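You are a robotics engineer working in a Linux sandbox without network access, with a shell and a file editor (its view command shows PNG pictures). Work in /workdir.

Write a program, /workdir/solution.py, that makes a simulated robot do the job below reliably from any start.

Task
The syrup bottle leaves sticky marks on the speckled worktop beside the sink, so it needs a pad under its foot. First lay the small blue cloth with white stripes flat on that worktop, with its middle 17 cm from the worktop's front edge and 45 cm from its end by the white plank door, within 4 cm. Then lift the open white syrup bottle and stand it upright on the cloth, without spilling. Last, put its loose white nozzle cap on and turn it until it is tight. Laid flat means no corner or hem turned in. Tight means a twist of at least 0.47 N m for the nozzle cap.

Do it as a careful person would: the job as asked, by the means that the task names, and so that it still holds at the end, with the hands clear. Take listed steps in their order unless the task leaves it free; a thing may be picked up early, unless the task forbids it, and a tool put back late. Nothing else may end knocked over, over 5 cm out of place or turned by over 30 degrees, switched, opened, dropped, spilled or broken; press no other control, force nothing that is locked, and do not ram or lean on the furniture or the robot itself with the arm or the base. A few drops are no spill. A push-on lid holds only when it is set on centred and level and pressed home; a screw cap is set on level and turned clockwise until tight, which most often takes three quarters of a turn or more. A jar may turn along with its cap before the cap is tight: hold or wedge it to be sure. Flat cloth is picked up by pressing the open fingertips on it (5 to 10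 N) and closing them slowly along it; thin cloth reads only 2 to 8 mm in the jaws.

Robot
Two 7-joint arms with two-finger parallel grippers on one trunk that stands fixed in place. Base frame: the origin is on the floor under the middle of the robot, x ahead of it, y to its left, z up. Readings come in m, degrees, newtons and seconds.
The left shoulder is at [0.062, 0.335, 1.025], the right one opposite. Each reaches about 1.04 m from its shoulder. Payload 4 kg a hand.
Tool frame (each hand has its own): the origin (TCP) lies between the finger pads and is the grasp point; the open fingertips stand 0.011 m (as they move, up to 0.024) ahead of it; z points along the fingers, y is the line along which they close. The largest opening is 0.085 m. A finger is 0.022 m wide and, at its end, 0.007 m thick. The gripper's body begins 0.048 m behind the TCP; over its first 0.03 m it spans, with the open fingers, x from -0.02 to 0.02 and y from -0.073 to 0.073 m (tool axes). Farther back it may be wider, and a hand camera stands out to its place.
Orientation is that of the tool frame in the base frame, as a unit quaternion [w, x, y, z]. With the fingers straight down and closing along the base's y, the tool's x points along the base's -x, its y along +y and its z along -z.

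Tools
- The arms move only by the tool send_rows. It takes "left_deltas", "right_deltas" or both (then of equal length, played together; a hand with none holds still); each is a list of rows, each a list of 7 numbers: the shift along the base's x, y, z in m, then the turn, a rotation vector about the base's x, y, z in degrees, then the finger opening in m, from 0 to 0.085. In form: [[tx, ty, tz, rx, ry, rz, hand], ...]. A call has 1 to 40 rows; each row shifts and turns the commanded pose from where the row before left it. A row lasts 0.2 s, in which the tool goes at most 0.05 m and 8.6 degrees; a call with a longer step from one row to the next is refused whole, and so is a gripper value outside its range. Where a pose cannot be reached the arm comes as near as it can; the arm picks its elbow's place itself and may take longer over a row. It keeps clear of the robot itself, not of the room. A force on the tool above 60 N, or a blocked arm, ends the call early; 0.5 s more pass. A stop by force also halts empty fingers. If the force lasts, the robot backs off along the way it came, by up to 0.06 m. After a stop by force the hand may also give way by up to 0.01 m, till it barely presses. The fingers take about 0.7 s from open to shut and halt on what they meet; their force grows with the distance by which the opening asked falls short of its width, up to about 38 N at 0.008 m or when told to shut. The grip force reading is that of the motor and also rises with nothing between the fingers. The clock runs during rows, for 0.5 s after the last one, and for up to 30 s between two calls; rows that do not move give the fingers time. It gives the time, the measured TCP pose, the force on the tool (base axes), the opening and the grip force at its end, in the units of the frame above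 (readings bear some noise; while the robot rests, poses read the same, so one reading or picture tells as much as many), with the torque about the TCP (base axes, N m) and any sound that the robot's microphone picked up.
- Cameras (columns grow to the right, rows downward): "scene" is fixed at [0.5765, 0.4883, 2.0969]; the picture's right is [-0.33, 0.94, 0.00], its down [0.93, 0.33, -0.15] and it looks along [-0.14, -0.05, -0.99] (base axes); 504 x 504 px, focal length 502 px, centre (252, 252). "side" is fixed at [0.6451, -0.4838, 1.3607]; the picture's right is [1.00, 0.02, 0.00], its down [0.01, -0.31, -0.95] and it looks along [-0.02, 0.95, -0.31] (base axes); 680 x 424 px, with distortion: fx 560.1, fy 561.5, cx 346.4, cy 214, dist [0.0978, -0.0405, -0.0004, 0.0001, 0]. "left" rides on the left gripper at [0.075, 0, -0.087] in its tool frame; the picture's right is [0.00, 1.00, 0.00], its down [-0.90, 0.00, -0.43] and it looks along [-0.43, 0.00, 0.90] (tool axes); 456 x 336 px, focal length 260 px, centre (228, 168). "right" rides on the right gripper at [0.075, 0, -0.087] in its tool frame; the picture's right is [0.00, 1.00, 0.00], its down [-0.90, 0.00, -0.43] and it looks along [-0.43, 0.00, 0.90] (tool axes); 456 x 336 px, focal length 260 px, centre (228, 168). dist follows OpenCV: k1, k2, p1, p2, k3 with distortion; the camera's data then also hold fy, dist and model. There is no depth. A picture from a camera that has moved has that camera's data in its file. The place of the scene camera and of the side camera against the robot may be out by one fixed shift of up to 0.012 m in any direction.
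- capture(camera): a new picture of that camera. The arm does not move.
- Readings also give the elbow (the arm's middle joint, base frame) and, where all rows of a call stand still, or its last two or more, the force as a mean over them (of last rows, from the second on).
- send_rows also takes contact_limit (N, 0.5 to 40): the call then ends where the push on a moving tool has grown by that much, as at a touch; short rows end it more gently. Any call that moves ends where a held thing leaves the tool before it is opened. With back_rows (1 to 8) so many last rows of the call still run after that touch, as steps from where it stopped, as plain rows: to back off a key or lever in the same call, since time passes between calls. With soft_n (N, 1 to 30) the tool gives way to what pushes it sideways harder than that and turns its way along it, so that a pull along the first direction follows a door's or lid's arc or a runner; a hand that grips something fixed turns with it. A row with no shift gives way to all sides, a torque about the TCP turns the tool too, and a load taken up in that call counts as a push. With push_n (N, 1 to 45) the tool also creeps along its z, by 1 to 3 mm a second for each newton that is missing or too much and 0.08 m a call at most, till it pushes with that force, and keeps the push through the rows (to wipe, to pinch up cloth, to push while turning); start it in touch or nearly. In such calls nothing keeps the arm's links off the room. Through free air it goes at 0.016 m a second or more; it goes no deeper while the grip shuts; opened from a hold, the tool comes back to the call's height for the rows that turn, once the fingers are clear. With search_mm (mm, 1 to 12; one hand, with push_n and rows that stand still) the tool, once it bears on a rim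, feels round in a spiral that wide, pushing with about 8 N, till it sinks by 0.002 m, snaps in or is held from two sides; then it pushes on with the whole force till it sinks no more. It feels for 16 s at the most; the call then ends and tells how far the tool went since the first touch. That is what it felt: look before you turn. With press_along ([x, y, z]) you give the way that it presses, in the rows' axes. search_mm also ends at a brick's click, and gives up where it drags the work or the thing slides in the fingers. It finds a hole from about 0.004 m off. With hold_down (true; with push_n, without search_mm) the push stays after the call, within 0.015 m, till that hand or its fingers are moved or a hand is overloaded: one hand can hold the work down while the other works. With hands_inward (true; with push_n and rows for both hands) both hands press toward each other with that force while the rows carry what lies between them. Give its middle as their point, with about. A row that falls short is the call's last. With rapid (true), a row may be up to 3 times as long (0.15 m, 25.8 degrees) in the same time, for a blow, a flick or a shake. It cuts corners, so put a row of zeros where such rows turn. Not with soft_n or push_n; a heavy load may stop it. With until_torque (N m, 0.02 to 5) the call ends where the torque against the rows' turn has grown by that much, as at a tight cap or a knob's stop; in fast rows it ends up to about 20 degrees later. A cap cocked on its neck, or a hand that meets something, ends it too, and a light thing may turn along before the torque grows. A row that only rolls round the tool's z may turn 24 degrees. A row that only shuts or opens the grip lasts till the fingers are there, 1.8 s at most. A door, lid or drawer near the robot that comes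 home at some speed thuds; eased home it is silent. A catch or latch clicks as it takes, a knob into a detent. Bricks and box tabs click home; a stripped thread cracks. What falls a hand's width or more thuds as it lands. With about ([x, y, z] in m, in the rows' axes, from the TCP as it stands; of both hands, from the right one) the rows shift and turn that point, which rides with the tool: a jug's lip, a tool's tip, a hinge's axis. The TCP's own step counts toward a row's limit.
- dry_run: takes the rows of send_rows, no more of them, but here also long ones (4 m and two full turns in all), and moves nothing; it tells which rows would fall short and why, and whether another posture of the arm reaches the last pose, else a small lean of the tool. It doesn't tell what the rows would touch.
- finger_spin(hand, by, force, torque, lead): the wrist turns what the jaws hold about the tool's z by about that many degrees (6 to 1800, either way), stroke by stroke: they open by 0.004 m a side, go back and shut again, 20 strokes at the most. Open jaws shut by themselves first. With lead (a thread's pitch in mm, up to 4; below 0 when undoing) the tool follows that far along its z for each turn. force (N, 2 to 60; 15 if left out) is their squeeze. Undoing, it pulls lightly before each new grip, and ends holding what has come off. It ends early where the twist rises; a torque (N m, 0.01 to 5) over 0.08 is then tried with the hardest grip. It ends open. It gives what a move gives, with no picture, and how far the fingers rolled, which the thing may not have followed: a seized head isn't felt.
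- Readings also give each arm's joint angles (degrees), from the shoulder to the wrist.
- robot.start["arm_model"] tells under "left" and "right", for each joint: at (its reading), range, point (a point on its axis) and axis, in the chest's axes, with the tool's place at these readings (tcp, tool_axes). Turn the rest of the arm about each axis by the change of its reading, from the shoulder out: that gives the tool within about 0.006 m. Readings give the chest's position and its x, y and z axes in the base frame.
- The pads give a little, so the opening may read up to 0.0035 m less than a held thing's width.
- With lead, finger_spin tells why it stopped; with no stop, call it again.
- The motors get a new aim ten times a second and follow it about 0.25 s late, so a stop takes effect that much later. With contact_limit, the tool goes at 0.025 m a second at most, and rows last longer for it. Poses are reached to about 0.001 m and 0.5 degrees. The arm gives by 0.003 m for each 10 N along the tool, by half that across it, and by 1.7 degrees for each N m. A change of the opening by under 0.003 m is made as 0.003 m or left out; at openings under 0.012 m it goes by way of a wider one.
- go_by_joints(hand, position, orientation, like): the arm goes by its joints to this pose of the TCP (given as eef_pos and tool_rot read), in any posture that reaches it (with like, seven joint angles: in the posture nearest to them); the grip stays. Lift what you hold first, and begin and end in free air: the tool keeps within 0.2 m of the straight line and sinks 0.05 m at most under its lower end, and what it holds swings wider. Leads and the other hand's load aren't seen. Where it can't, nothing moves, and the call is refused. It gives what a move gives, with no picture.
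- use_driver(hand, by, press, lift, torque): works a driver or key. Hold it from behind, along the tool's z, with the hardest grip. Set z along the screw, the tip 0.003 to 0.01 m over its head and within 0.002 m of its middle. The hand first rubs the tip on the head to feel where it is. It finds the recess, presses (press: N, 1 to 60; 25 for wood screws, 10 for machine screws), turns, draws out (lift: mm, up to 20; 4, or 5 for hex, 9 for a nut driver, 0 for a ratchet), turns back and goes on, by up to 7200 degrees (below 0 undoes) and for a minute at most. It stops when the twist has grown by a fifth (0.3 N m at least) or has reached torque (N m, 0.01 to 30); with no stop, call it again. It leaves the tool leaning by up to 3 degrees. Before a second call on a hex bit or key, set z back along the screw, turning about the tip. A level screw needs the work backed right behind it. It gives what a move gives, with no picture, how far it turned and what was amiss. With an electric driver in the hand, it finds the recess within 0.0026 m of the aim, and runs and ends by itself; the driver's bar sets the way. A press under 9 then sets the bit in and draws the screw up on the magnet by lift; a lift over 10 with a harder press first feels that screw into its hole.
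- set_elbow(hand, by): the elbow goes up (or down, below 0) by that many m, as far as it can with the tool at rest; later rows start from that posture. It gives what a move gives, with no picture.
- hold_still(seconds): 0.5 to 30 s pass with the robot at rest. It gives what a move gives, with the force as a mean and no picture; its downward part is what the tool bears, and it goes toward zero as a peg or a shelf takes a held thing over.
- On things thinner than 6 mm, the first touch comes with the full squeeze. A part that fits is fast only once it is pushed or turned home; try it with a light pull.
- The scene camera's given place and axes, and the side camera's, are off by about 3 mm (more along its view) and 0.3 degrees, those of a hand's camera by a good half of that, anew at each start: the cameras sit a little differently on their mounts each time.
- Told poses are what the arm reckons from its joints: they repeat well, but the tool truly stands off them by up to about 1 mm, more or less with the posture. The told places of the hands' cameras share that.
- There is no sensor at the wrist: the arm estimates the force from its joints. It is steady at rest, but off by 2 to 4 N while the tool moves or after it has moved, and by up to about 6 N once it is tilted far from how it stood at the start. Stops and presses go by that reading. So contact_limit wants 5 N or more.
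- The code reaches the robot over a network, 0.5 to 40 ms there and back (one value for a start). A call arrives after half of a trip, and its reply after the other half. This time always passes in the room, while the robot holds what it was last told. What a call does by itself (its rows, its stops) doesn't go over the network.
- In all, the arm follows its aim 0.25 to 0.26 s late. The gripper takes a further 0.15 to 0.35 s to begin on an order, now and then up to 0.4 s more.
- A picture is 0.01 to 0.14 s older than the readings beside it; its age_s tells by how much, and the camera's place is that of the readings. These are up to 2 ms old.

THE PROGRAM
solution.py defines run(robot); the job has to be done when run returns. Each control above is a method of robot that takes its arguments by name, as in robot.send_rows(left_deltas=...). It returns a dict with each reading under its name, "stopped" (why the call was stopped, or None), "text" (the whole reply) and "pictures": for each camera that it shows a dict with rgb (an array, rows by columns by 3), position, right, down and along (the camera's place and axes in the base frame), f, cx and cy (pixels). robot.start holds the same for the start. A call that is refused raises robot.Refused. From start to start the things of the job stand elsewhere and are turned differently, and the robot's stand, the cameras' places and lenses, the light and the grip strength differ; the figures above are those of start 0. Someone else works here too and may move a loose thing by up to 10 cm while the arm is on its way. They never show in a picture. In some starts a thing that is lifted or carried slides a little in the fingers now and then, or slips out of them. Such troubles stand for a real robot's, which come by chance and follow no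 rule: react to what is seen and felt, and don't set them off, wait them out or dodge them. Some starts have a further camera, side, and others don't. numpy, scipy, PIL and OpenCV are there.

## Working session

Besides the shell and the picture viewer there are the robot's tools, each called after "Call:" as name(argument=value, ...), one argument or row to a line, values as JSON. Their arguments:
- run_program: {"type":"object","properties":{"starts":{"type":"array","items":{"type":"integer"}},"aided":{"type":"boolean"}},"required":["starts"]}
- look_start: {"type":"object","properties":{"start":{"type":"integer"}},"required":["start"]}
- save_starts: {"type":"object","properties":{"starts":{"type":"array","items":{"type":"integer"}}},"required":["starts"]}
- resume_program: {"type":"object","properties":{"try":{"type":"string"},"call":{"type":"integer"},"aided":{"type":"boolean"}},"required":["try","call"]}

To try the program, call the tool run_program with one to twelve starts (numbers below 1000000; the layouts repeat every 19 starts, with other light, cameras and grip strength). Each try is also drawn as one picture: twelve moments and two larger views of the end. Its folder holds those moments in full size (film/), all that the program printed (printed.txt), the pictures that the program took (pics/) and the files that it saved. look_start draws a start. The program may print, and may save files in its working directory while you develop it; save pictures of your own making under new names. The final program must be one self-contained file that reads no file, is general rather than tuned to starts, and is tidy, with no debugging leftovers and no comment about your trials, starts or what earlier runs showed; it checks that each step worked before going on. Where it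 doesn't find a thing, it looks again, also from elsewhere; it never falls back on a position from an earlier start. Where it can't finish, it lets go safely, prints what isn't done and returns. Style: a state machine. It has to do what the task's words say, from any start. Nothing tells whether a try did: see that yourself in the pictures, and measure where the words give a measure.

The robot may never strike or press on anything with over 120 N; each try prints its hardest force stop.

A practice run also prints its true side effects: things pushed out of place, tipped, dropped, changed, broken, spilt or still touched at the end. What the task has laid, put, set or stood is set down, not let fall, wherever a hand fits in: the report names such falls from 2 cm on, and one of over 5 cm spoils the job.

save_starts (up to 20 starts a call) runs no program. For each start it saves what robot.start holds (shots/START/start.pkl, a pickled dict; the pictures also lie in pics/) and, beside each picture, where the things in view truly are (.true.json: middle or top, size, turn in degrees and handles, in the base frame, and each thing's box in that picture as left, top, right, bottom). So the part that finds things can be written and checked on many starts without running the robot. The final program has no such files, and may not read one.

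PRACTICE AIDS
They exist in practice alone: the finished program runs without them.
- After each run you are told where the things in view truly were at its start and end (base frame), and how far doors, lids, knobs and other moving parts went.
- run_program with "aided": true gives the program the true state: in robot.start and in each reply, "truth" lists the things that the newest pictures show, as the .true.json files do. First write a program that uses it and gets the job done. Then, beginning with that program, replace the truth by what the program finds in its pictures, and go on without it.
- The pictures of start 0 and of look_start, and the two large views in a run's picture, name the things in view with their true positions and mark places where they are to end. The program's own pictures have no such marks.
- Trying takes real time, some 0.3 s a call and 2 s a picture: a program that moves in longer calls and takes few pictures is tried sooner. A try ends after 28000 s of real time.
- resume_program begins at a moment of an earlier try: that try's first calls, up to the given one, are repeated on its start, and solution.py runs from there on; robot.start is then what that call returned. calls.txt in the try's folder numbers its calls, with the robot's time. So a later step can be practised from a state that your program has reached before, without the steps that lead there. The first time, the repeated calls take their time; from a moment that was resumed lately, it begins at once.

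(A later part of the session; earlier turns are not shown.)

```bash
cd /workdir/runs && for s in 039_start17733 038_start403 039_start5012; do echo "== $s"; awk '{printf "%s:%s ", $2, substr($4,1,4)}' $s/calls.txt | sed 's/send/s/g; s/capt/C/g'; echo; done; cat 039_*/printed.txt | sort | uniq -c
```

```text
== 039_start17733
2.0:go_b 8.0:go_b 8.7:s 8.7:C 12.3:s 12.3:C 13.6:s 13.7:C 16.9:s 16.9:C 19.9:s 21.4:s 21.4:C 22.6:s 24.2:s 25.9:s 28.4:s 29.4:s 30.3:s 32.8:s 34.0:s 36.1:s 36.1:C 38.0:s 39.3:s 39.4:C 40.3:s 40.3:C 42.3:s 43.4:s 48.8:s 50.2:s 51.0:s 53.5:s 54.8:s 56.3:s 56.3:C 57.8:s 57.9:C 60.1:s 60.9:s 60.9:C 62.3:s 62.3:C 63.4:s 65.7:s 66.8:s 68.3:s 75.3:s 77.8:s 79.1:s 80.6:s 82.2:s 85.0:s 85.0:C 85.8:s 85.8:C 89.3:s 89.3:C 95.3:s 95.4:C 97.9:s 98.7:s 98.7:C 100.5:s 100.5:C 102.5:s 103.6:s 105.1:s 105.1:C 107.3:s 107.3:C 108.7:s 110.6:s 111.7:s 114.3:s 116.5:s 116.6:C 124.8:go_b 124.8:C 126.2:s 126.2:C 128.4:s 130.3:s 131.4:s 132.9:s 132.9:C 134.1:s 134.8:s 138.0:s 139.1:s 139.8:s 140.6:s 141.3:s 142.9:s 144.0:s 145.3:s 146.4:s 147.1:s 147.1:C 148.1:s 149.0:s 150.0:s 153.9:s 155.0:s 155.8:s 156.5:s 157.2:s 158.6:s 162.7:s 163.6:s 164.3:s 166.1:s 167.2:s 168.3:s 201.1:fing 203.2:s 204.3:s 205.5:s 206.6:s 207.7:s 208.9:s 210.2:s 211.5:s 212.7:s 214.4:s 215.9:s 224.0:go_b 229.3:s 229.4:C 230.3:s 230.3:C 231.5:s 
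== 038_start403
1.9:go_b 7.5:go_b 8.3:s 8.3:C 11.8:s 11.8:C 13.2:s 13.2:C 16.9:s 16.9:C 19.9:s 21.4:s 21.4:C 22.7:s 24.4:s 25.9:s 28.5:s 29.5:s 30.4:s 32.9:s 34.2:s 35.8:s 35.8:C 37.3:s 38.6:s 38.6:C 39.7:s 39.7:C 41.6:s 42.7:s 48.0:s 49.1:s 49.9:s 52.3:s 53.7:s 55.0:s 55.0:C 57.3:s 57.3:C 60.1:s 60.8:s 60.8:C 62.1:s 62.2:C 63.5:s 65.4:s 66.3:s 67.8:s 73.8:s 76.4:s 77.7:s 79.0:s 80.3:s 81.6:s 81.7:C 82.4:s 82.4:C 85.8:s 85.8:C 91.8:s 91.8:C 94.4:s 95.1:s 95.1:C 97.1:s 97.2:C 99.1:s 100.5:s 101.9:s 101.9:C 104.2:s 104.2:C 105.7:s 108.4:s 109.7:s 112.3:s 114.5:s 114.6:C 123.1:go_b 123.1:C 124.5:s 124.5:C 126.6:s 128.6:s 129.7:s 131.2:s 131.2:C 132.9:s 134.4:s 137.7:s 138.7:s 139.5:s 140.2:s 140.9:s 142.3:s 160.6:s 162.6:s 163.4:s 165.2:s 166.3:s 167.4:s 200.0:fing 201.9:s 203.2:s 204.3:s 205.5:s 206.6:s 207.7:s 208.8:s 210.2:s 211.3:s 212.6:s 213.9:s 215.2:s 216.5:s 218.5:s 220.0:s 228.5:go_b 234.1:s 234.1:C 234.9:s 234.9:C 237.1:s 
== 039_start5012
1.8:go_b 6.8:go_b 7.5:s 7.5:C 11.2:s 11.2:C 12.7:s 12.7:C 16.5:s 16.5:C 19.7:s 21.2:s 21.2:C 22.3:s 24.6:s 26.2:s 28.7:s 29.7:s 31.3:s 33.9:s 35.0:s 36.5:s 36.6:C 37.9:s 37.9:C 38.9:s 38.9:C 41.0:s 42.1:s 47.4:s 48.7:s 49.4:s 51.7:s 53.0:s 54.4:s 54.4:C 56.3:s 56.3:C 58.1:s 59.0:s 59.0:C 60.3:s 60.3:C 61.5:s 63.6:s 64.7:s 66.2:s 71.3:s 73.8:s 75.1:s 76.4:s 77.5:s 78.9:s 78.9:C 79.6:s 79.6:C 83.0:s 83.0:C 89.0:s 89.0:C 91.8:s 92.5:s 92.6:C 94.1:s 94.1:C 96.1:s 97.2:s 98.5:s 98.5:C 100.8:s 100.8:C 102.2:s 104.1:s 105.2:s 107.7:s 110.0:s 110.0:C 118.4:go_b 118.4:C 119.7:s 119.8:C 122.0:s 124.0:s 124.7:s 126.1:s 126.1:C 127.3:s 128.0:s 131.1:s 132.1:s 132.8:s 133.6:s 134.9:s 139.4:s 140.6:s 141.3:s 143.0:s 143.9:s 145.0:s 184.9:fing 186.8:s 187.9:s 189.0:s 190.1:s 191.2:s 192.7:s 194.1:s 195.2:s 196.5:s 198.2:s 199.7:s 208.0:go_b 209.5:s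 209.5:C 210.3:s 210.3:C 212.0:s 
     12 The job is done.
```

View /workdir/runs/039_start17733/film.png

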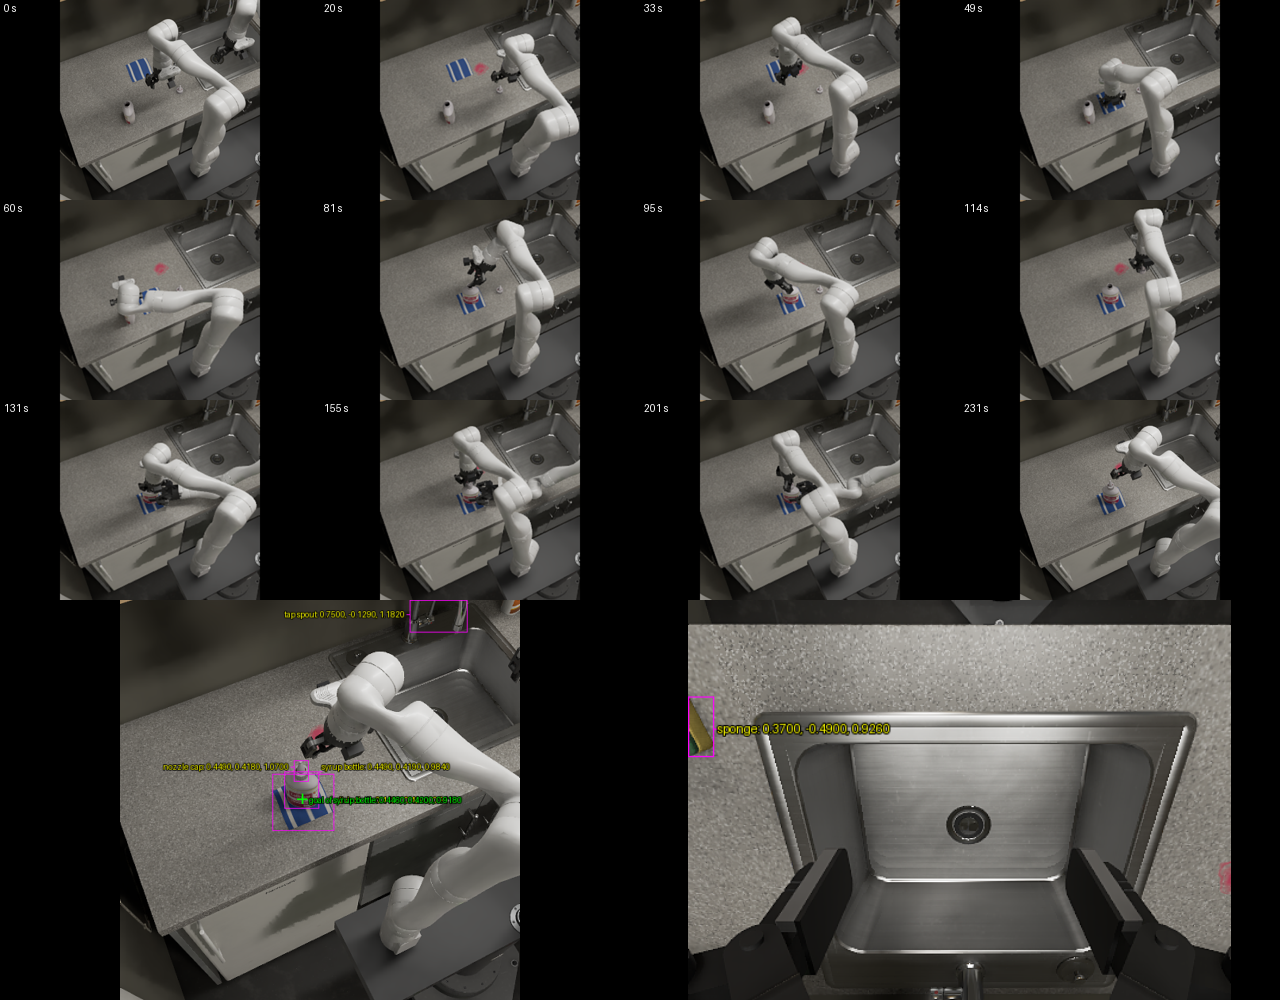

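Call:
run_program(
  starts=[412,413,414,415,416,417,418,419,420,421,422,423],
)

```text
start 412: the program ran to its end; ended at 215 s after 122 calls; force stops 0; side effects: none; picture: runs/040_start412/film.png
truly, at the start (base frame, m): dish cloth middle [0.703, 0.397, 0.911], its own corners [[0.641, 0.465, 0.913], [0.638, 0.34, 0.912], [0.763, 0.332, 0.911], [0.765, 0.457, 0.912]], 100% lying open; left counter worktop top [0.638, 0.518, 0.91], turned -90.0 degrees; syrup bottle middle [0.481, 0.534, 0.983], turned -43.0 degrees; nozzle cap middle [0.48, 0.26, 0.94], turned 90.0 degrees; tap spout middle [0.8, -0.129, 1.182], turned to 0.0 degrees (shut 0.0, open 60.0)
truly, at the end (base frame, m): dish cloth middle [0.496, 0.419, 0.911], its own corners [[0.434, 0.486, 0.913], [0.432, 0.361, 0.912], [0.557, 0.354, 0.911], [0.558, 0.479, 0.912]], 100% lying open; left counter worktop top [0.638, 0.518, 0.91], turned -90.0 degrees; syrup bottle middle [0.497, 0.419, 0.984], turned -124.0 degrees; nozzle cap middle [0.497, 0.419, 1.07], turned 90.0 degrees; tap spout middle [0.8, -0.129, 1.182], turned to 0.0 degrees (shut 0.0, open 60.0); sponge middle [0.42, -0.49, 0.926]
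truly, parts that move: tap spout turns from 0 (shut) to 60 (open) degrees: 0 at the start, 0 to 0 on the way, 0 at the end; second light switch rocker turns from -7 (shut) to 7 (open) degrees: 7 at the start, 7 to 7 on the way, 7 at the end
The job is done.

start 413: the program ran to its end; ended at 205 s after 119 calls; force stops 0; side effects: none; picture: runs/040_start413/film.png
truly, at the start (base frame, m): dish cloth middle [0.703, 0.347, 0.911], its own corners [[0.641, 0.415, 0.913], [0.639, 0.29, 0.912], [0.763, 0.282, 0.911], [0.765, 0.407, 0.912]], 100% lying open; left counter worktop top [0.638, 0.468, 0.91], turned -90.0 degrees; syrup bottle middle [0.653, 0.513, 0.983], turned -143.0 degrees; nozzle cap middle [0.48, 0.21, 0.94], turned 90.0 degrees; tap spout middle [0.8, -0.179, 1.182], turned to 0.0 degrees (shut 0.0, open 60.0)
truly, at the end (base frame, m): dish cloth middle [0.494, 0.377, 0.911], its own corners [[0.432, 0.444, 0.913], [0.429, 0.319, 0.912], [0.554, 0.31, 0.911], [0.557, 0.436, 0.912]], 100% lying open; left counter worktop top [0.638, 0.468, 0.91], turned -90.0 degrees; syrup bottle middle [0.493, 0.374, 0.984], turned -132.0 degrees; nozzle cap middle [0.493, 0.374, 1.07], turned 91.0 degrees; tap spout middle [0.8, -0.179, 1.182], turned to 0.0 degrees (shut 0.0, open 60.0)
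truly, parts that move: tap spout turns from 0 (shut) to 60 (open) degrees: 0 at the start, 0 to 0 on the way, 0 at the end; fridge switch rocker turns from -7 (shut) to 7 (open) degrees: 7 at the start, 7 to 7 on the way, 7 at the end
The job is done.

start 414: the program ran to its end; ended at 300 s after 181 calls; force stops 0; side effects: none; picture: runs/040_start414/film.png
truly, at the start (base frame, m): dish cloth middle [0.754, 0.447, 0.911], its own corners [[0.691, 0.515, 0.913], [0.689, 0.39, 0.912], [0.813, 0.381, 0.911], [0.816, 0.507, 0.912]], 100% lying open; left counter worktop top [0.688, 0.568, 0.91], turned -90.0 degrees; syrup bottle middle [0.527, 0.683, 0.983], turned -60.0 degrees; nozzle cap middle [0.53, 0.31, 0.94], turned 90.0 degrees
truly, at the end (base frame, m): dish cloth middle [0.546, 0.467, 0.911], its own corners [[0.485, 0.535, 0.913], [0.481, 0.41, 0.912], [0.605, 0.4, 0.911], [0.609, 0.526, 0.912]], 100% lying open; left counter worktop top [0.688, 0.568, 0.91], turned -90.0 degrees; syrup bottle middle [0.542, 0.471, 0.984], turned -128.0 degrees; nozzle cap middle [0.542, 0.47, 1.07], turned 104.0 degrees; sponge middle [0.47, -0.44, 0.926]
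truly, parts that move: second light switch rocker turns from -7 (shut) to 7 (open) degrees: 7 at the start, 7 to 7 on the way, 7 at the end; light switch rocker turns from -7 (shut) to 7 (open) degrees: 7 at the start, 7 to 7 on the way, 7 at the end; fridge switch rocker turns from -7 (shut) to 7 (open) degrees: 7 at the start, 7 to 7 on the way, 7 at the end; tap spout turns from 0 (shut) to 60 (open) degrees: 0 at the start, 0 to 0 on the way, 0 at the end
HOLD_BOTTLE: the left hand did not get through: stopped in row 7 (left hand): the held thing left the tool; the commanded pose is now the measured one
The job is done.

start 415: the program ran to its end; ended at 203 s after 118 calls; force stops 0; side effects: none; picture: runs/040_start415/film.png
truly, at the start (base frame, m): dish cloth middle [0.704, 0.347, 0.911], its own corners [[0.641, 0.415, 0.913], [0.639, 0.29, 0.912], [0.763, 0.281, 0.911], [0.766, 0.407, 0.912]], 100% lying open; left counter worktop top [0.638, 0.468, 0.91], turned -90.0 degrees; syrup bottle middle [0.552, 0.544, 0.983], turned 30.0 degrees; nozzle cap middle [0.48, 0.21, 0.94], turned 90.0 degrees
truly, at the end (base frame, m): dish cloth middle [0.497, 0.374, 0.911], its own corners [[0.433, 0.441, 0.913], [0.433, 0.316, 0.912], [0.557, 0.309, 0.911], [0.558, 0.434, 0.912]], 100% lying open; left counter worktop top [0.638, 0.468, 0.91], turned -90.0 degrees; syrup bottle middle [0.498, 0.372, 0.984], turned 49.0 degrees; nozzle cap middle [0.498, 0.372, 1.07], turned 90.0 degrees; tap spout middle [0.8, -0.179, 1.182], turned to 0.0 degrees (shut 0.0, open 60.0)
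truly, parts that move: tap spout turns from 0 (shut) to 60 (open) degrees: 0 at the start, 0 to 0 on the way, 0 at the end; second light switch rocker turns from -7 (shut) to 7 (open) degrees: 7 at the start, 7 to 7 on the way, 7 at the end; light switch rocker turns from -7 (shut) to 7 (open) degrees: 7 at the start, 7 to 7 on the way, 7 at the end; fridge switch rocker turns from -7 (shut) to 7 (open) degrees: 7 at the start, 7 to 7 on the way, 7 at the end
The job is done.

start 416: the program ran to its end; ended at 220 s after 119 calls; force stops 0; side effects: none; picture: runs/040_start416/film.png
truly, at the start (base frame, m): dish cloth middle [0.703, 0.347, 0.911], its own corners [[0.641, 0.415, 0.913], [0.639, 0.29, 0.912], [0.763, 0.282, 0.911], [0.765, 0.407, 0.912]], 100% lying open; left counter worktop top [0.638, 0.468, 0.91], turned -90.0 degrees; syrup bottle middle [0.644, 0.506, 0.983], turned -43.0 degrees; nozzle cap middle [0.48, 0.21, 0.94], turned 90.0 degrees; tap spout middle [0.8, -0.179, 1.182], turned to 0.0 degrees (shut 0.0, open 60.0)
truly, at the end (base frame, m): dish cloth middle [0.495, 0.374, 0.911], its own corners [[0.432, 0.441, 0.913], [0.43, 0.316, 0.912], [0.555, 0.308, 0.911], [0.557, 0.434, 0.912]], 100% lying open; left counter worktop top [0.638, 0.468, 0.91], turned -90.0 degrees; syrup bottle middle [0.498, 0.376, 0.984], turned -126.0 degrees; nozzle cap middle [0.498, 0.376, 1.07], turned 95.0 degrees; tap spout middle [0.8, -0.179, 1.182], turned to 0.0 degrees (shut 0.0, open 60.0)
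truly, parts that move: tap spout turns from 0 (shut) to 60 (open) degrees: 0 at the start, 0 to 0 on the way, 0 at the end; fridge switch rocker turns from -7 (shut) to 7 (open) degrees: 7 at the start, 7 to 7 on the way, 7 at the end
The job is done.

start 417: the program ran to its end; ended at 287 s after 187 calls; force stops 0; side effects: none; picture: runs/040_start417/film.png
truly, at the start (base frame, m): dish cloth middle [0.753, 0.447, 0.911], its own corners [[0.691, 0.515, 0.913], [0.688, 0.39, 0.912], [0.813, 0.382, 0.911], [0.815, 0.507, 0.912]], 100% lying open; left counter worktop top [0.688, 0.568, 0.91], turned -90.0 degrees; syrup bottle middle [0.587, 0.564, 0.983], turned -25.0 degrees; nozzle cap middle [0.53, 0.31, 0.94], turned 90.0 degrees
truly, at the end (base frame, m): dish cloth middle [0.543, 0.473, 0.911], its own corners [[0.488, 0.547, 0.913], [0.472, 0.423, 0.912], [0.595, 0.401, 0.911], [0.61, 0.526, 0.912]], 100% lying open; left counter worktop top [0.688, 0.568, 0.91], turned -90.0 degrees; syrup bottle middle [0.544, 0.471, 0.984], turned 47.0 degrees; nozzle cap middle [0.544, 0.471, 1.07], turned 95.0 degrees; sponge middle [0.47, -0.44, 0.926]
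truly, parts that move: second light switch rocker turns from -7 (shut) to 7 (open) degrees: 7 at the start, 7 to 7 on the way, 7 at the end; light switch rocker turns from -7 (shut) to 7 (open) degrees: 7 at the start, 7 to 7 on the way, 7 at the end; fridge switch rocker turns from -7 (shut) to 7 (open) degrees: 7 at the start, 7 to 7 on the way, 7 at the end
CARRY_BOTTLE: the left hand did not get through: stopped in row 11 (left hand): the held thing left the tool; the commanded pose is now the measured one
The job is done.

start 418: the program ran to its end; ended at 227 s after 123 calls; force stops 0; side effects: none; picture: runs/040_start418/film.png
truly, at the start (base frame, m): dish cloth middle [0.753, 0.447, 0.911], its own corners [[0.691, 0.515, 0.913], [0.688, 0.39, 0.912], [0.813, 0.382, 0.911], [0.815, 0.507, 0.912]], 100% lying open; left counter worktop top [0.688, 0.568, 0.91], turned -90.0 degrees; syrup bottle middle [0.631, 0.625, 0.983], turned -29.0 degrees; nozzle cap middle [0.53, 0.31, 0.94], turned 90.0 degrees; tap spout middle [0.85, -0.079, 1.182], turned to 0.0 degrees (shut 0.0, open 60.0)
truly, at the end (base frame, m): dish cloth middle [0.545, 0.475, 0.911], its own corners [[0.482, 0.543, 0.913], [0.48, 0.418, 0.912], [0.604, 0.409, 0.911], [0.607, 0.535, 0.912]], 100% lying open; left counter worktop top [0.688, 0.568, 0.91], turned -90.0 degrees; syrup bottle middle [0.546, 0.477, 0.984], turned -128.0 degrees; nozzle cap middle [0.546, 0.477, 1.07], turned 89.0 degrees; sponge middle [0.47, -0.44, 0.926]
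truly, parts that move: tap spout turns from 0 (shut) to 60 (open) degrees: 0 at the start, 0 to 0 on the way, 0 at the end; second light switch rocker turns from -7 (shut) to 7 (open) degrees: 7 at the start, 7 to 7 on the way, 7 at the end; light switch rocker turns from -7 (shut) to 7 (open) degrees: 7 at the start, 7 to 7 on the way, 7 at the end; fridge switch rocker turns from -7 (shut) to 7 (open) degrees: 7 at the start, 7 to 7 on the way, 7 at the end
The job is done.

start 419: the program ran to its end; ended at 208 s after 119 calls; force stops 0; side effects: none; picture: runs/040_start419/film.png
truly, at the start (base frame, m): dish cloth middle [0.654, 0.397, 0.911], its own corners [[0.591, 0.465, 0.913], [0.589, 0.34, 0.912], [0.713, 0.331, 0.911], [0.716, 0.457, 0.912]], 100% lying open; left counter worktop top [0.588, 0.518, 0.91], turned -90.0 degrees; syrup bottle middle [0.455, 0.571, 0.983], turned -73.0 degrees; nozzle cap middle [0.43, 0.26, 0.94], turned 90.0 degrees; tap spout middle [0.75, -0.129, 1.182], turned to 0.0 degrees (shut 0.0, open 60.0); plug middle [0.822, 0.061, 0.926], turned -90.0 degrees
truly, at the end (base frame, m): dish cloth middle [0.446, 0.419, 0.911], its own corners [[0.384, 0.486, 0.913], [0.381, 0.361, 0.912], [0.506, 0.353, 0.911], [0.508, 0.478, 0.912]], 100% lying open; left counter worktop top [0.588, 0.518, 0.91], turned -90.0 degrees; syrup bottle middle [0.445, 0.416, 0.984], turned -131.0 degrees; nozzle cap middle [0.445, 0.416, 1.07], turned 95.0 degrees; tap spout middle [0.75, -0.129, 1.182], turned to 0.0 degrees (shut 0.0, open 60.0); sponge middle [0.37, -0.49, 0.926]
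truly, parts that move: tap spout turns from 0 (shut) to 60 (open) degrees: 0 at the start, 0 to 0 on the way, 0 at the end
The job is done.

start 420: the program ran to its end; ended at 212 s after 119 calls; force stops 0; side effects: none; picture: runs/040_start420/film.png
truly, at the start (base frame, m): dish cloth middle [0.703, 0.447, 0.911], its own corners [[0.641, 0.515, 0.913], [0.638, 0.39, 0.912], [0.763, 0.382, 0.911], [0.765, 0.507, 0.912]], 100% lying open; left counter worktop top [0.638, 0.568, 0.91], turned -90.0 degrees; syrup bottle middle [0.636, 0.721, 0.983], turned 110.0 degrees; nozzle cap middle [0.48, 0.31, 0.94], turned 90.0 degrees; tap spout middle [0.8, -0.079, 1.182], turned to 0.0 degrees (shut 0.0, open 60.0)
truly, at the end (base frame, m): dish cloth middle [0.494, 0.477, 0.911], its own corners [[0.431, 0.544, 0.913], [0.429, 0.419, 0.912], [0.553, 0.411, 0.911], [0.555, 0.537, 0.912]], 100% lying open; left counter worktop top [0.638, 0.568, 0.91], turned -90.0 degrees; syrup bottle middle [0.493, 0.481, 0.984], turned 61.0 degrees; nozzle cap middle [0.493, 0.481, 1.07], turned 97.0 degrees; sponge middle [0.42, -0.44, 0.926]; tap spout middle [0.8, -0.079, 1.182], turned to 0.0 degrees (shut 0.0, open 60.0)
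truly, parts that move: tap spout turns from 0 (shut) to 60 (open) degrees: 0 at the start, 0 to 0 on the way, 0 at the end
The job is done.

start 421: the program ran to its end; ended at 212 s after 117 calls; force stops 0; side effects: none; picture: runs/040_start421/film.png
truly, at the start (base frame, m): dish cloth middle [0.753, 0.447, 0.911], its own corners [[0.691, 0.515, 0.913], [0.688, 0.39, 0.912], [0.813, 0.382, 0.911], [0.815, 0.507, 0.912]], 100% lying open; left counter worktop top [0.688, 0.568, 0.91], turned -90.0 degrees; syrup bottle middle [0.592, 0.733, 0.983], turned -74.0 degrees; nozzle cap middle [0.53, 0.31, 0.94], turned 90.0 degrees; tap spout middle [0.85, -0.079, 1.182], turned to 0.0 degrees (shut 0.0, open 60.0)
truly, at the end (base frame, m): dish cloth middle [0.545, 0.469, 0.911], its own corners [[0.483, 0.537, 0.913], [0.48, 0.412, 0.912], [0.605, 0.403, 0.911], [0.607, 0.529, 0.912]], 100% lying open; left counter worktop top [0.688, 0.568, 0.91], turned -90.0 degrees; syrup bottle middle [0.546, 0.469, 0.984], turned -122.0 degrees; nozzle cap middle [0.546, 0.469, 1.07], turned 95.0 degrees; sponge middle [0.47, -0.44, 0.926]
truly, parts that move: tap spout turns from 0 (shut) to 60 (open) degrees: 0 at the start, 0 to 0 on the way, 0 at the end
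The job is done.

start 422: the program ran to its end; ended at 221 s after 129 calls; force stops 0; side effects: none; picture: runs/040_start422/film.png
truly, at the start (base frame, m): dish cloth middle [0.704, 0.397, 0.911], its own corners [[0.641, 0.465, 0.913], [0.639, 0.34, 0.912], [0.763, 0.331, 0.911], [0.766, 0.457, 0.912]], 100% lying open; left counter worktop top [0.638, 0.518, 0.91], turned -90.0 degrees; syrup bottle middle [0.486, 0.618, 0.983], turned 134.0 degrees; nozzle cap middle [0.48, 0.26, 0.94], turned 90.0 degrees
truly, at the end (base frame, m): dish cloth middle [0.498, 0.422, 0.911], its own corners [[0.435, 0.489, 0.911], [0.434, 0.363, 0.912], [0.558, 0.356, 0.911], [0.56, 0.481, 0.911]], 100% lying open; left counter worktop top [0.638, 0.518, 0.91], turned -90.0 degrees; syrup bottle middle [0.504, 0.417, 0.984], turned 56.0 degrees; nozzle cap middle [0.504, 0.417, 1.07], turned 91.0 degrees; sponge middle [0.42, -0.49, 0.926]
truly, parts that move: second light switch rocker turns from -7 (shut) to 7 (open) degrees: 7 at the start, 7 to 7 on the way, 7 at the end; light switch rocker turns from -7 (shut) to 7 (open) degrees: 7 at the start, 7 to 7 on the way, 7 at the end
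The job is done.

start 423: the program ran to its end; ended at 214 s after 118 calls; force stops 0; side effects: none; picture: runs/040_start423/film.png
truly, at the start (base frame, m): dish cloth middle [0.754, 0.347, 0.911], its own corners [[0.691, 0.415, 0.913], [0.689, 0.29, 0.912], [0.813, 0.281, 0.911], [0.816, 0.407, 0.912]], 100% lying open; left counter worktop top [0.688, 0.468, 0.91], turned -90.0 degrees; syrup bottle middle [0.617, 0.628, 0.983], turned 45.0 degrees; nozzle cap middle [0.53, 0.21, 0.94], turned 90.0 degrees
truly, at the end (base frame, m): dish cloth middle [0.548, 0.374, 0.911], its own corners [[0.486, 0.441, 0.913], [0.483, 0.316, 0.912], [0.608, 0.309, 0.911], [0.61, 0.434, 0.912]], 100% lying open; left counter worktop top [0.688, 0.468, 0.91], turned -90.0 degrees; syrup bottle middle [0.549, 0.373, 0.984], turned 54.0 degrees; nozzle cap middle [0.549, 0.372, 1.07], turned 93.0 degrees
The job is done.
```

View /workdir/runs/040_start417/film.png

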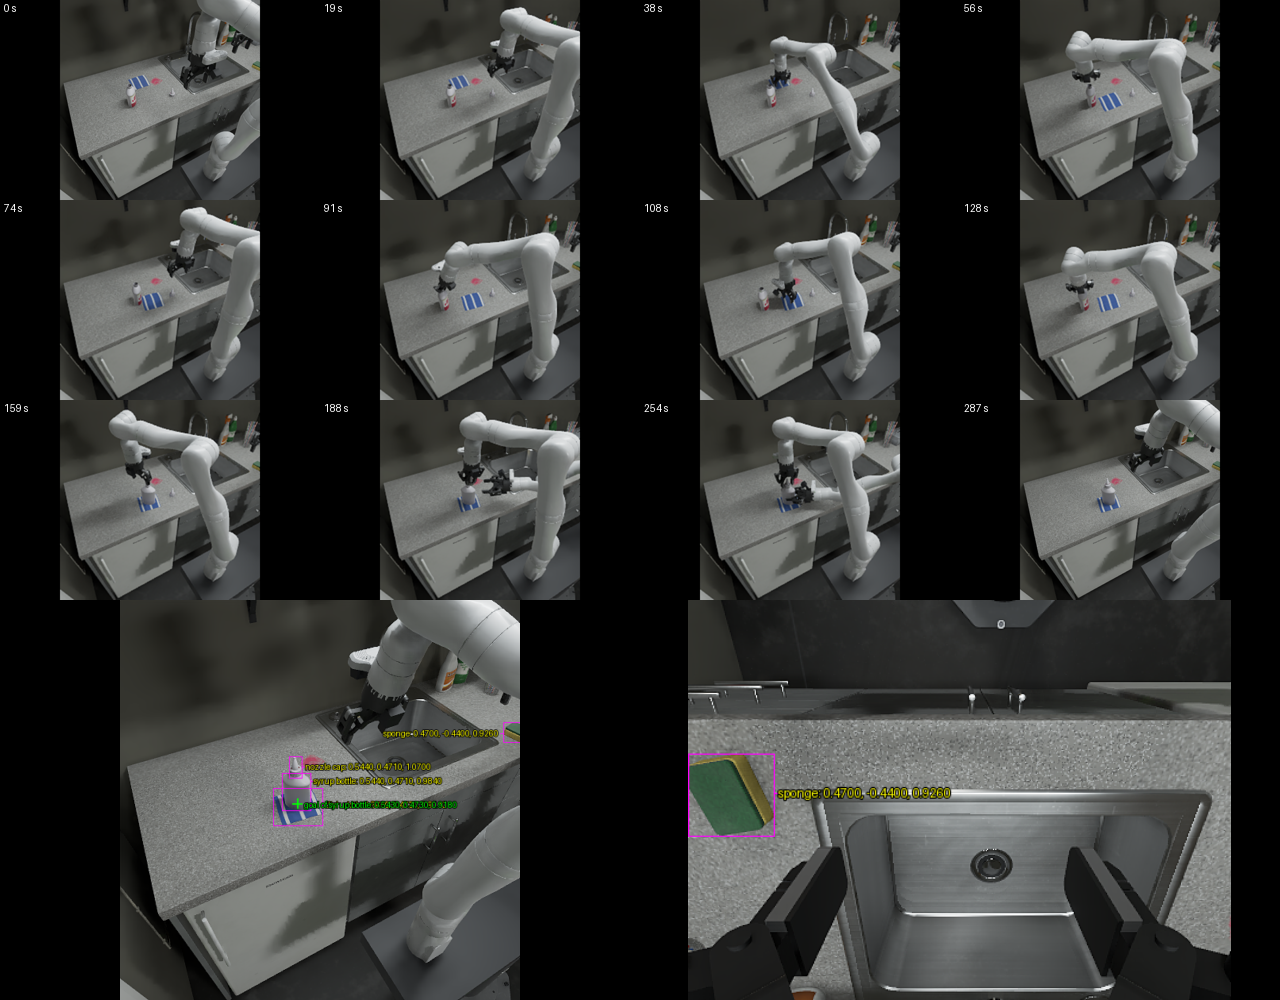

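View /workdir/runs/040_start414/film.png

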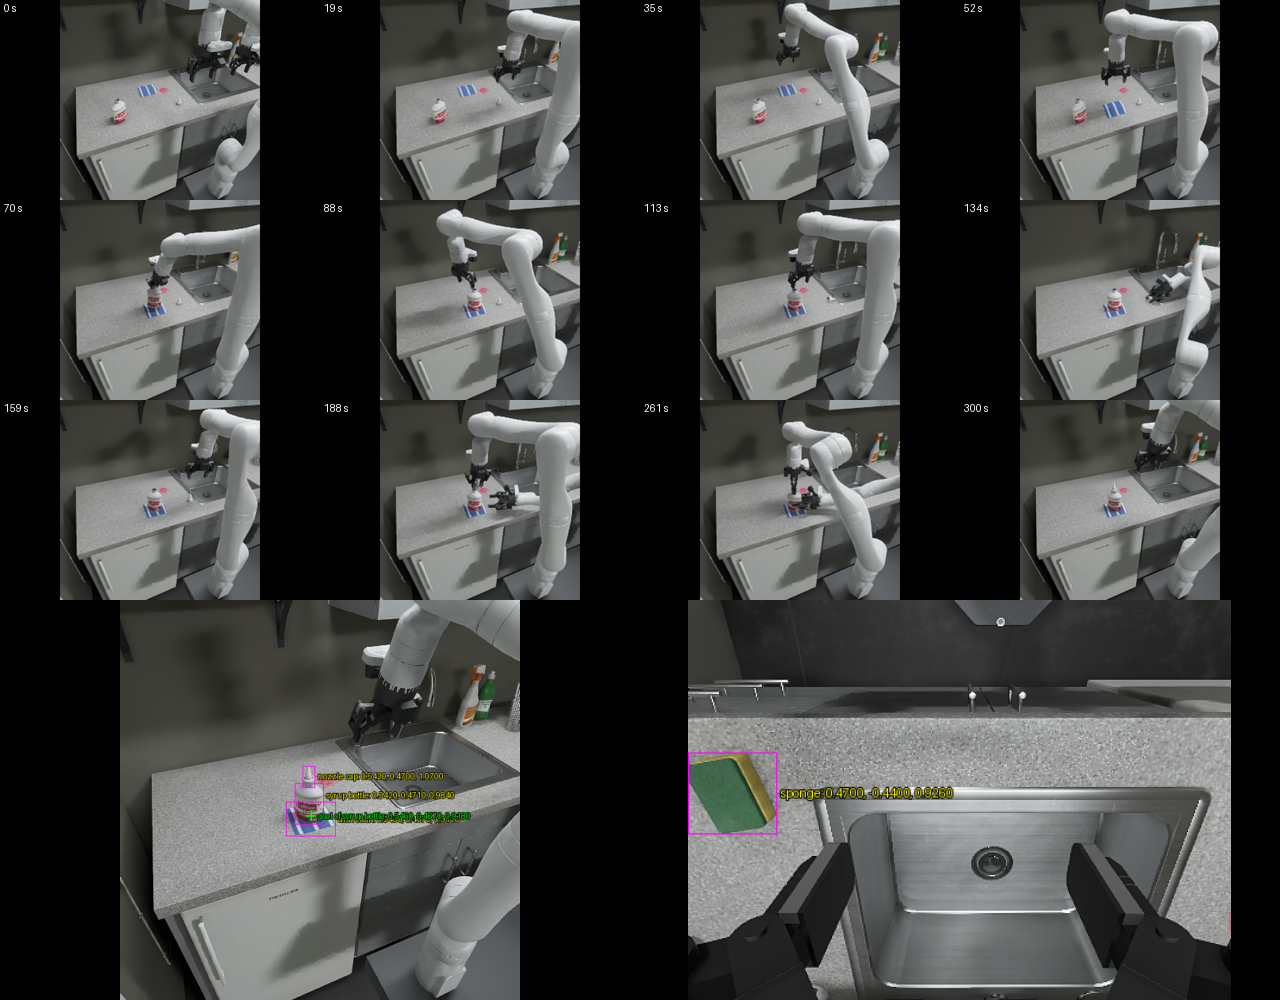

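```bash
cd /workdir && cmp solution.py runs/040_start417/solution.py && cmp solution.py dev/core.py && echo "solution.py is the tested final build"; cat runs/040_*/printed.txt | sort | uniq -c; for s in 040_start417 040_start414 040_start422; do echo "== $s"; awk '{printf "%s:%s ", $2, substr($4,1,4)}' runs/$s/calls.txt | sed 's/send/s/g; s/capt/C/g'; echo; done; ls runs/040_start417/pics | tail -5
```

```text
solution.py is the tested final build
      1 CARRY_BOTTLE: the left hand did not get through: stopped in row 11 (left hand): the held thing left the tool; the commanded pose is now the measured one
      1 HOLD_BOTTLE: the left hand did not get through: stopped in row 7 (left hand): the held thing left the tool; the commanded pose is now the measured one
     12 The job is done.
== 040_start417
2.1:go_b 7.1:go_b 7.8:s 7.8:C 11.6:s 11.6:C 13.0:s 13.0:C 16.7:s 16.7:C 19.2:s 19.9:s 19.9:C 21.1:s 22.4:s 24.0:s 26.7:s 27.7:s 28.6:s 31.1:s 32.2:s 33.9:s 33.9:C 35.4:s 35.4:C 36.4:s 36.4:C 38.4:s 39.5:s 44.8:s 46.1:s 46.8:s 49.3:s 50.4:s 51.5:s 51.5:C 52.6:s 52.6:C 54.8:s 55.5:s 55.5:C 56.8:s 56.8:C 57.9:s 60.0:s 61.0:s 62.5:s 65.1:s 65.8:s 67.3:s 68.2:s 69.3:s 70.8:s 70.8:C 71.6:s 71.6:C 73.5:s 74.2:s 74.2:C 75.4:s 76.7:s 76.7:C 77.6:s 77.6:C 78.9:s 79.6:s 79.6:C 80.9:s 80.9:C 82.0:s 84.0:s 85.0:s 86.5:s 88.7:s 91.3:s 92.6:s 93.9:s 95.2:s 96.9:s 96.9:C 99.2:s 99.9:s 99.9:C 101.0:s 102.3:s 102.3:C 106.3:s 107.5:s 107.5:C 108.4:s 108.4:C 110.5:s 111.6:s 112.7:s 113.8:s 114.5:s 116.8:s 118.1:s 121.8:s 121.8:C 123.1:s 123.1:C 125.3:s 126.0:s 126.0:C 127.3:s 127.3:C 128.4:s 130.5:s 131.6:s 133.1:s 140.0:s 142.3:s 143.4:s 144.7:s 145.8:s 146.9:s 149.4:s 149.4:C 150.1:s 150.1:C 153.5:s 153.5:C 159.4:s 159.4:C 162.2:s 162.9:s 162.9:C 164.4:s 164.4:C 166.4:s 167.3:s 168.6:s 168.6:C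 170.7:s 170.7:C 172.2:s 174.3:s 175.6:s 178.1:s 179.6:s 179.6:C 187.9:go_b 187.9:C 189.2:s 189.2:C 191.4:s 193.6:s 194.3:s 195.0:s 195.0:C 196.1:s 196.8:s 200.3:s 201.4:s 202.2:s 203.0:s 204.4:s 208.7:s 209.8:s 210.5:s 211.9:s 213.0:s 214.1:s 254.2:fing 256.1:s 257.2:s 258.3:s 259.4:s 260.5:s 261.6:s 262.7:s 263.8:s 264.9:s 266.0:s 267.4:s 268.6:s 269.9:s 271.2:s 273.1:s 274.6:s 282.8:go_b 284.3:s 284.3:C 285.1:s 285.1:C 287.4:s 
== 040_start414
1.9:go_b 7.0:go_b 7.7:s 7.7:C 11.5:s 11.5:C 12.9:s 12.9:C 16.2:s 16.2:C 18.9:s 19.6:s 19.6:C 20.8:s 23.1:s 24.6:s 27.1:s 28.1:s 29.8:s 32.3:s 33.5:s 35.2:s 35.3:C 36.6:s 36.7:C 37.6:s 37.6:C 39.7:s 40.9:s 46.2:s 47.5:s 48.2:s 50.6:s 51.9:s 53.2:s 53.3:C 55.1:s 55.1:C 56.9:s 57.6:s 57.7:C 59.2:s 59.2:C 60.4:s 62.3:s 63.4:s 65.0:s 70.1:s 72.8:s 74.1:s 75.4:s 76.8:s 78.1:s 78.1:C 78.9:s 78.9:C 82.3:s 82.3:C 88.3:s 88.4:C 91.2:s 91.9:s 91.9:C 93.5:s 93.5:C 95.5:s 97.0:s 98.3:s 98.3:C 100.7:s 100.7:C 102.1:s 103.8:s 104.9:s 106.5:s 107.3:s 108.8:s 110.1:s 111.3:s 112.6:s 112.6:C 114.8:s 116.2:s 116.3:C 117.5:s 118.4:s 119.2:s 119.2:C 120.3:s 122.8:s 122.9:C 127.0:s 128.3:s 128.4:C 130.7:s 130.8:C 132.1:s 133.8:s 135.0:s 135.7:s 139.6:s 141.5:s 142.8:s 145.5:s 146.7:s 149.6:s 149.6:C 151.6:s 152.3:s 152.3:C 153.5:s 155.4:s 155.5:C 156.2:s 156.3:C 157.1:s 157.1:C 158.9:s 159.6:s 159.6:C 161.4:s 161.4:C 163.6:s 164.6:s 165.9:s 166.0:C 168.3:s 168.3:C 169.6:s 171.6:s 172.7:s 175.2:s 177.9:s 177.9:C 186.5:go_b 186.5:C 187.9:s 187.9:C 190.1:s 192.0:s 192.7:s 194.2:s 194.2:C 195.2:s 196.0:s 199.0:s 200.1:s 200.8:s 201.6:s 202.3:s 203.7:s 221.9:s 223.9:s 224.7:s 226.6:s 227.3:s 228.5:s 260.9:fing 262.9:s 264.0:s 265.1:s 266.3:s 267.4:s 268.5:s 269.6:s 270.8:s 271.9:s 273.6:s 274.7:s 275.8:s 277.3:s 278.7:s 280.0:s 281.7:s 283.3:s 291.7:go_b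 297.1:s 297.2:C 298.0:s 298.1:C 299.8:s 
== 040_start422
2.0:go_b 7.1:go_b 7.8:s 7.8:C 11.5:s 11.5:C 12.8:s 12.8:C 15.8:s 15.8:C 18.8:s 20.2:s 20.2:C 21.4:s 23.0:s 24.5:s 26.9:s 27.9:s 28.7:s 31.2:s 32.7:s 34.9:s 34.9:C 36.8:s 38.0:s 38.0:C 38.9:s 38.9:C 40.8:s 41.9:s 47.2:s 49.2:s 50.0:s 52.2:s 53.4:s 54.7:s 54.7:C 56.2:s 56.2:C 58.2:s 58.9:s 58.9:C 60.2:s 60.2:C 61.5:s 63.4:s 64.5:s 66.0:s 72.2:s 74.6:s 75.9:s 77.2:s 78.3:s 79.6:s 79.6:C 80.4:s 80.4:C 83.8:s 83.8:C 89.7:s 89.7:C 92.3:s 93.0:s 93.0:C 94.7:s 94.7:C 96.7:s 97.8:s 99.1:s 99.1:C 101.2:s 101.2:C 102.7:s 104.6:s 105.9:s 108.4:s 110.1:s 110.1:C 118.6:go_b 118.6:C 119.9:s 119.9:C 122.1:s 124.0:s 124.7:s 125.4:s 125.4:C 126.5:s 127.2:s 130.7:s 131.8:s 132.5:s 133.2:s 133.9:s 135.3:s 141.1:s 142.2:s 142.9:s 144.4:s 145.5:s 146.6:s 179.2:fing 180.8:s 181.9:s 183.1:s 184.2:s 185.3:s 186.4:s 187.5:s 188.6:s 189.7:s 190.8:s 191.9:s 193.0:s 194.1:s 195.2:s 196.3:s 197.4:s 198.7:s 199.8:s 201.1:s 203.0:s 204.5:s 212.9:go_b 218.6:s 218.6:C 219.6:s 219.6:C 220.9:s 
178_left.png
216_left.json
216_left.png
218_left.json
218_left.png
```

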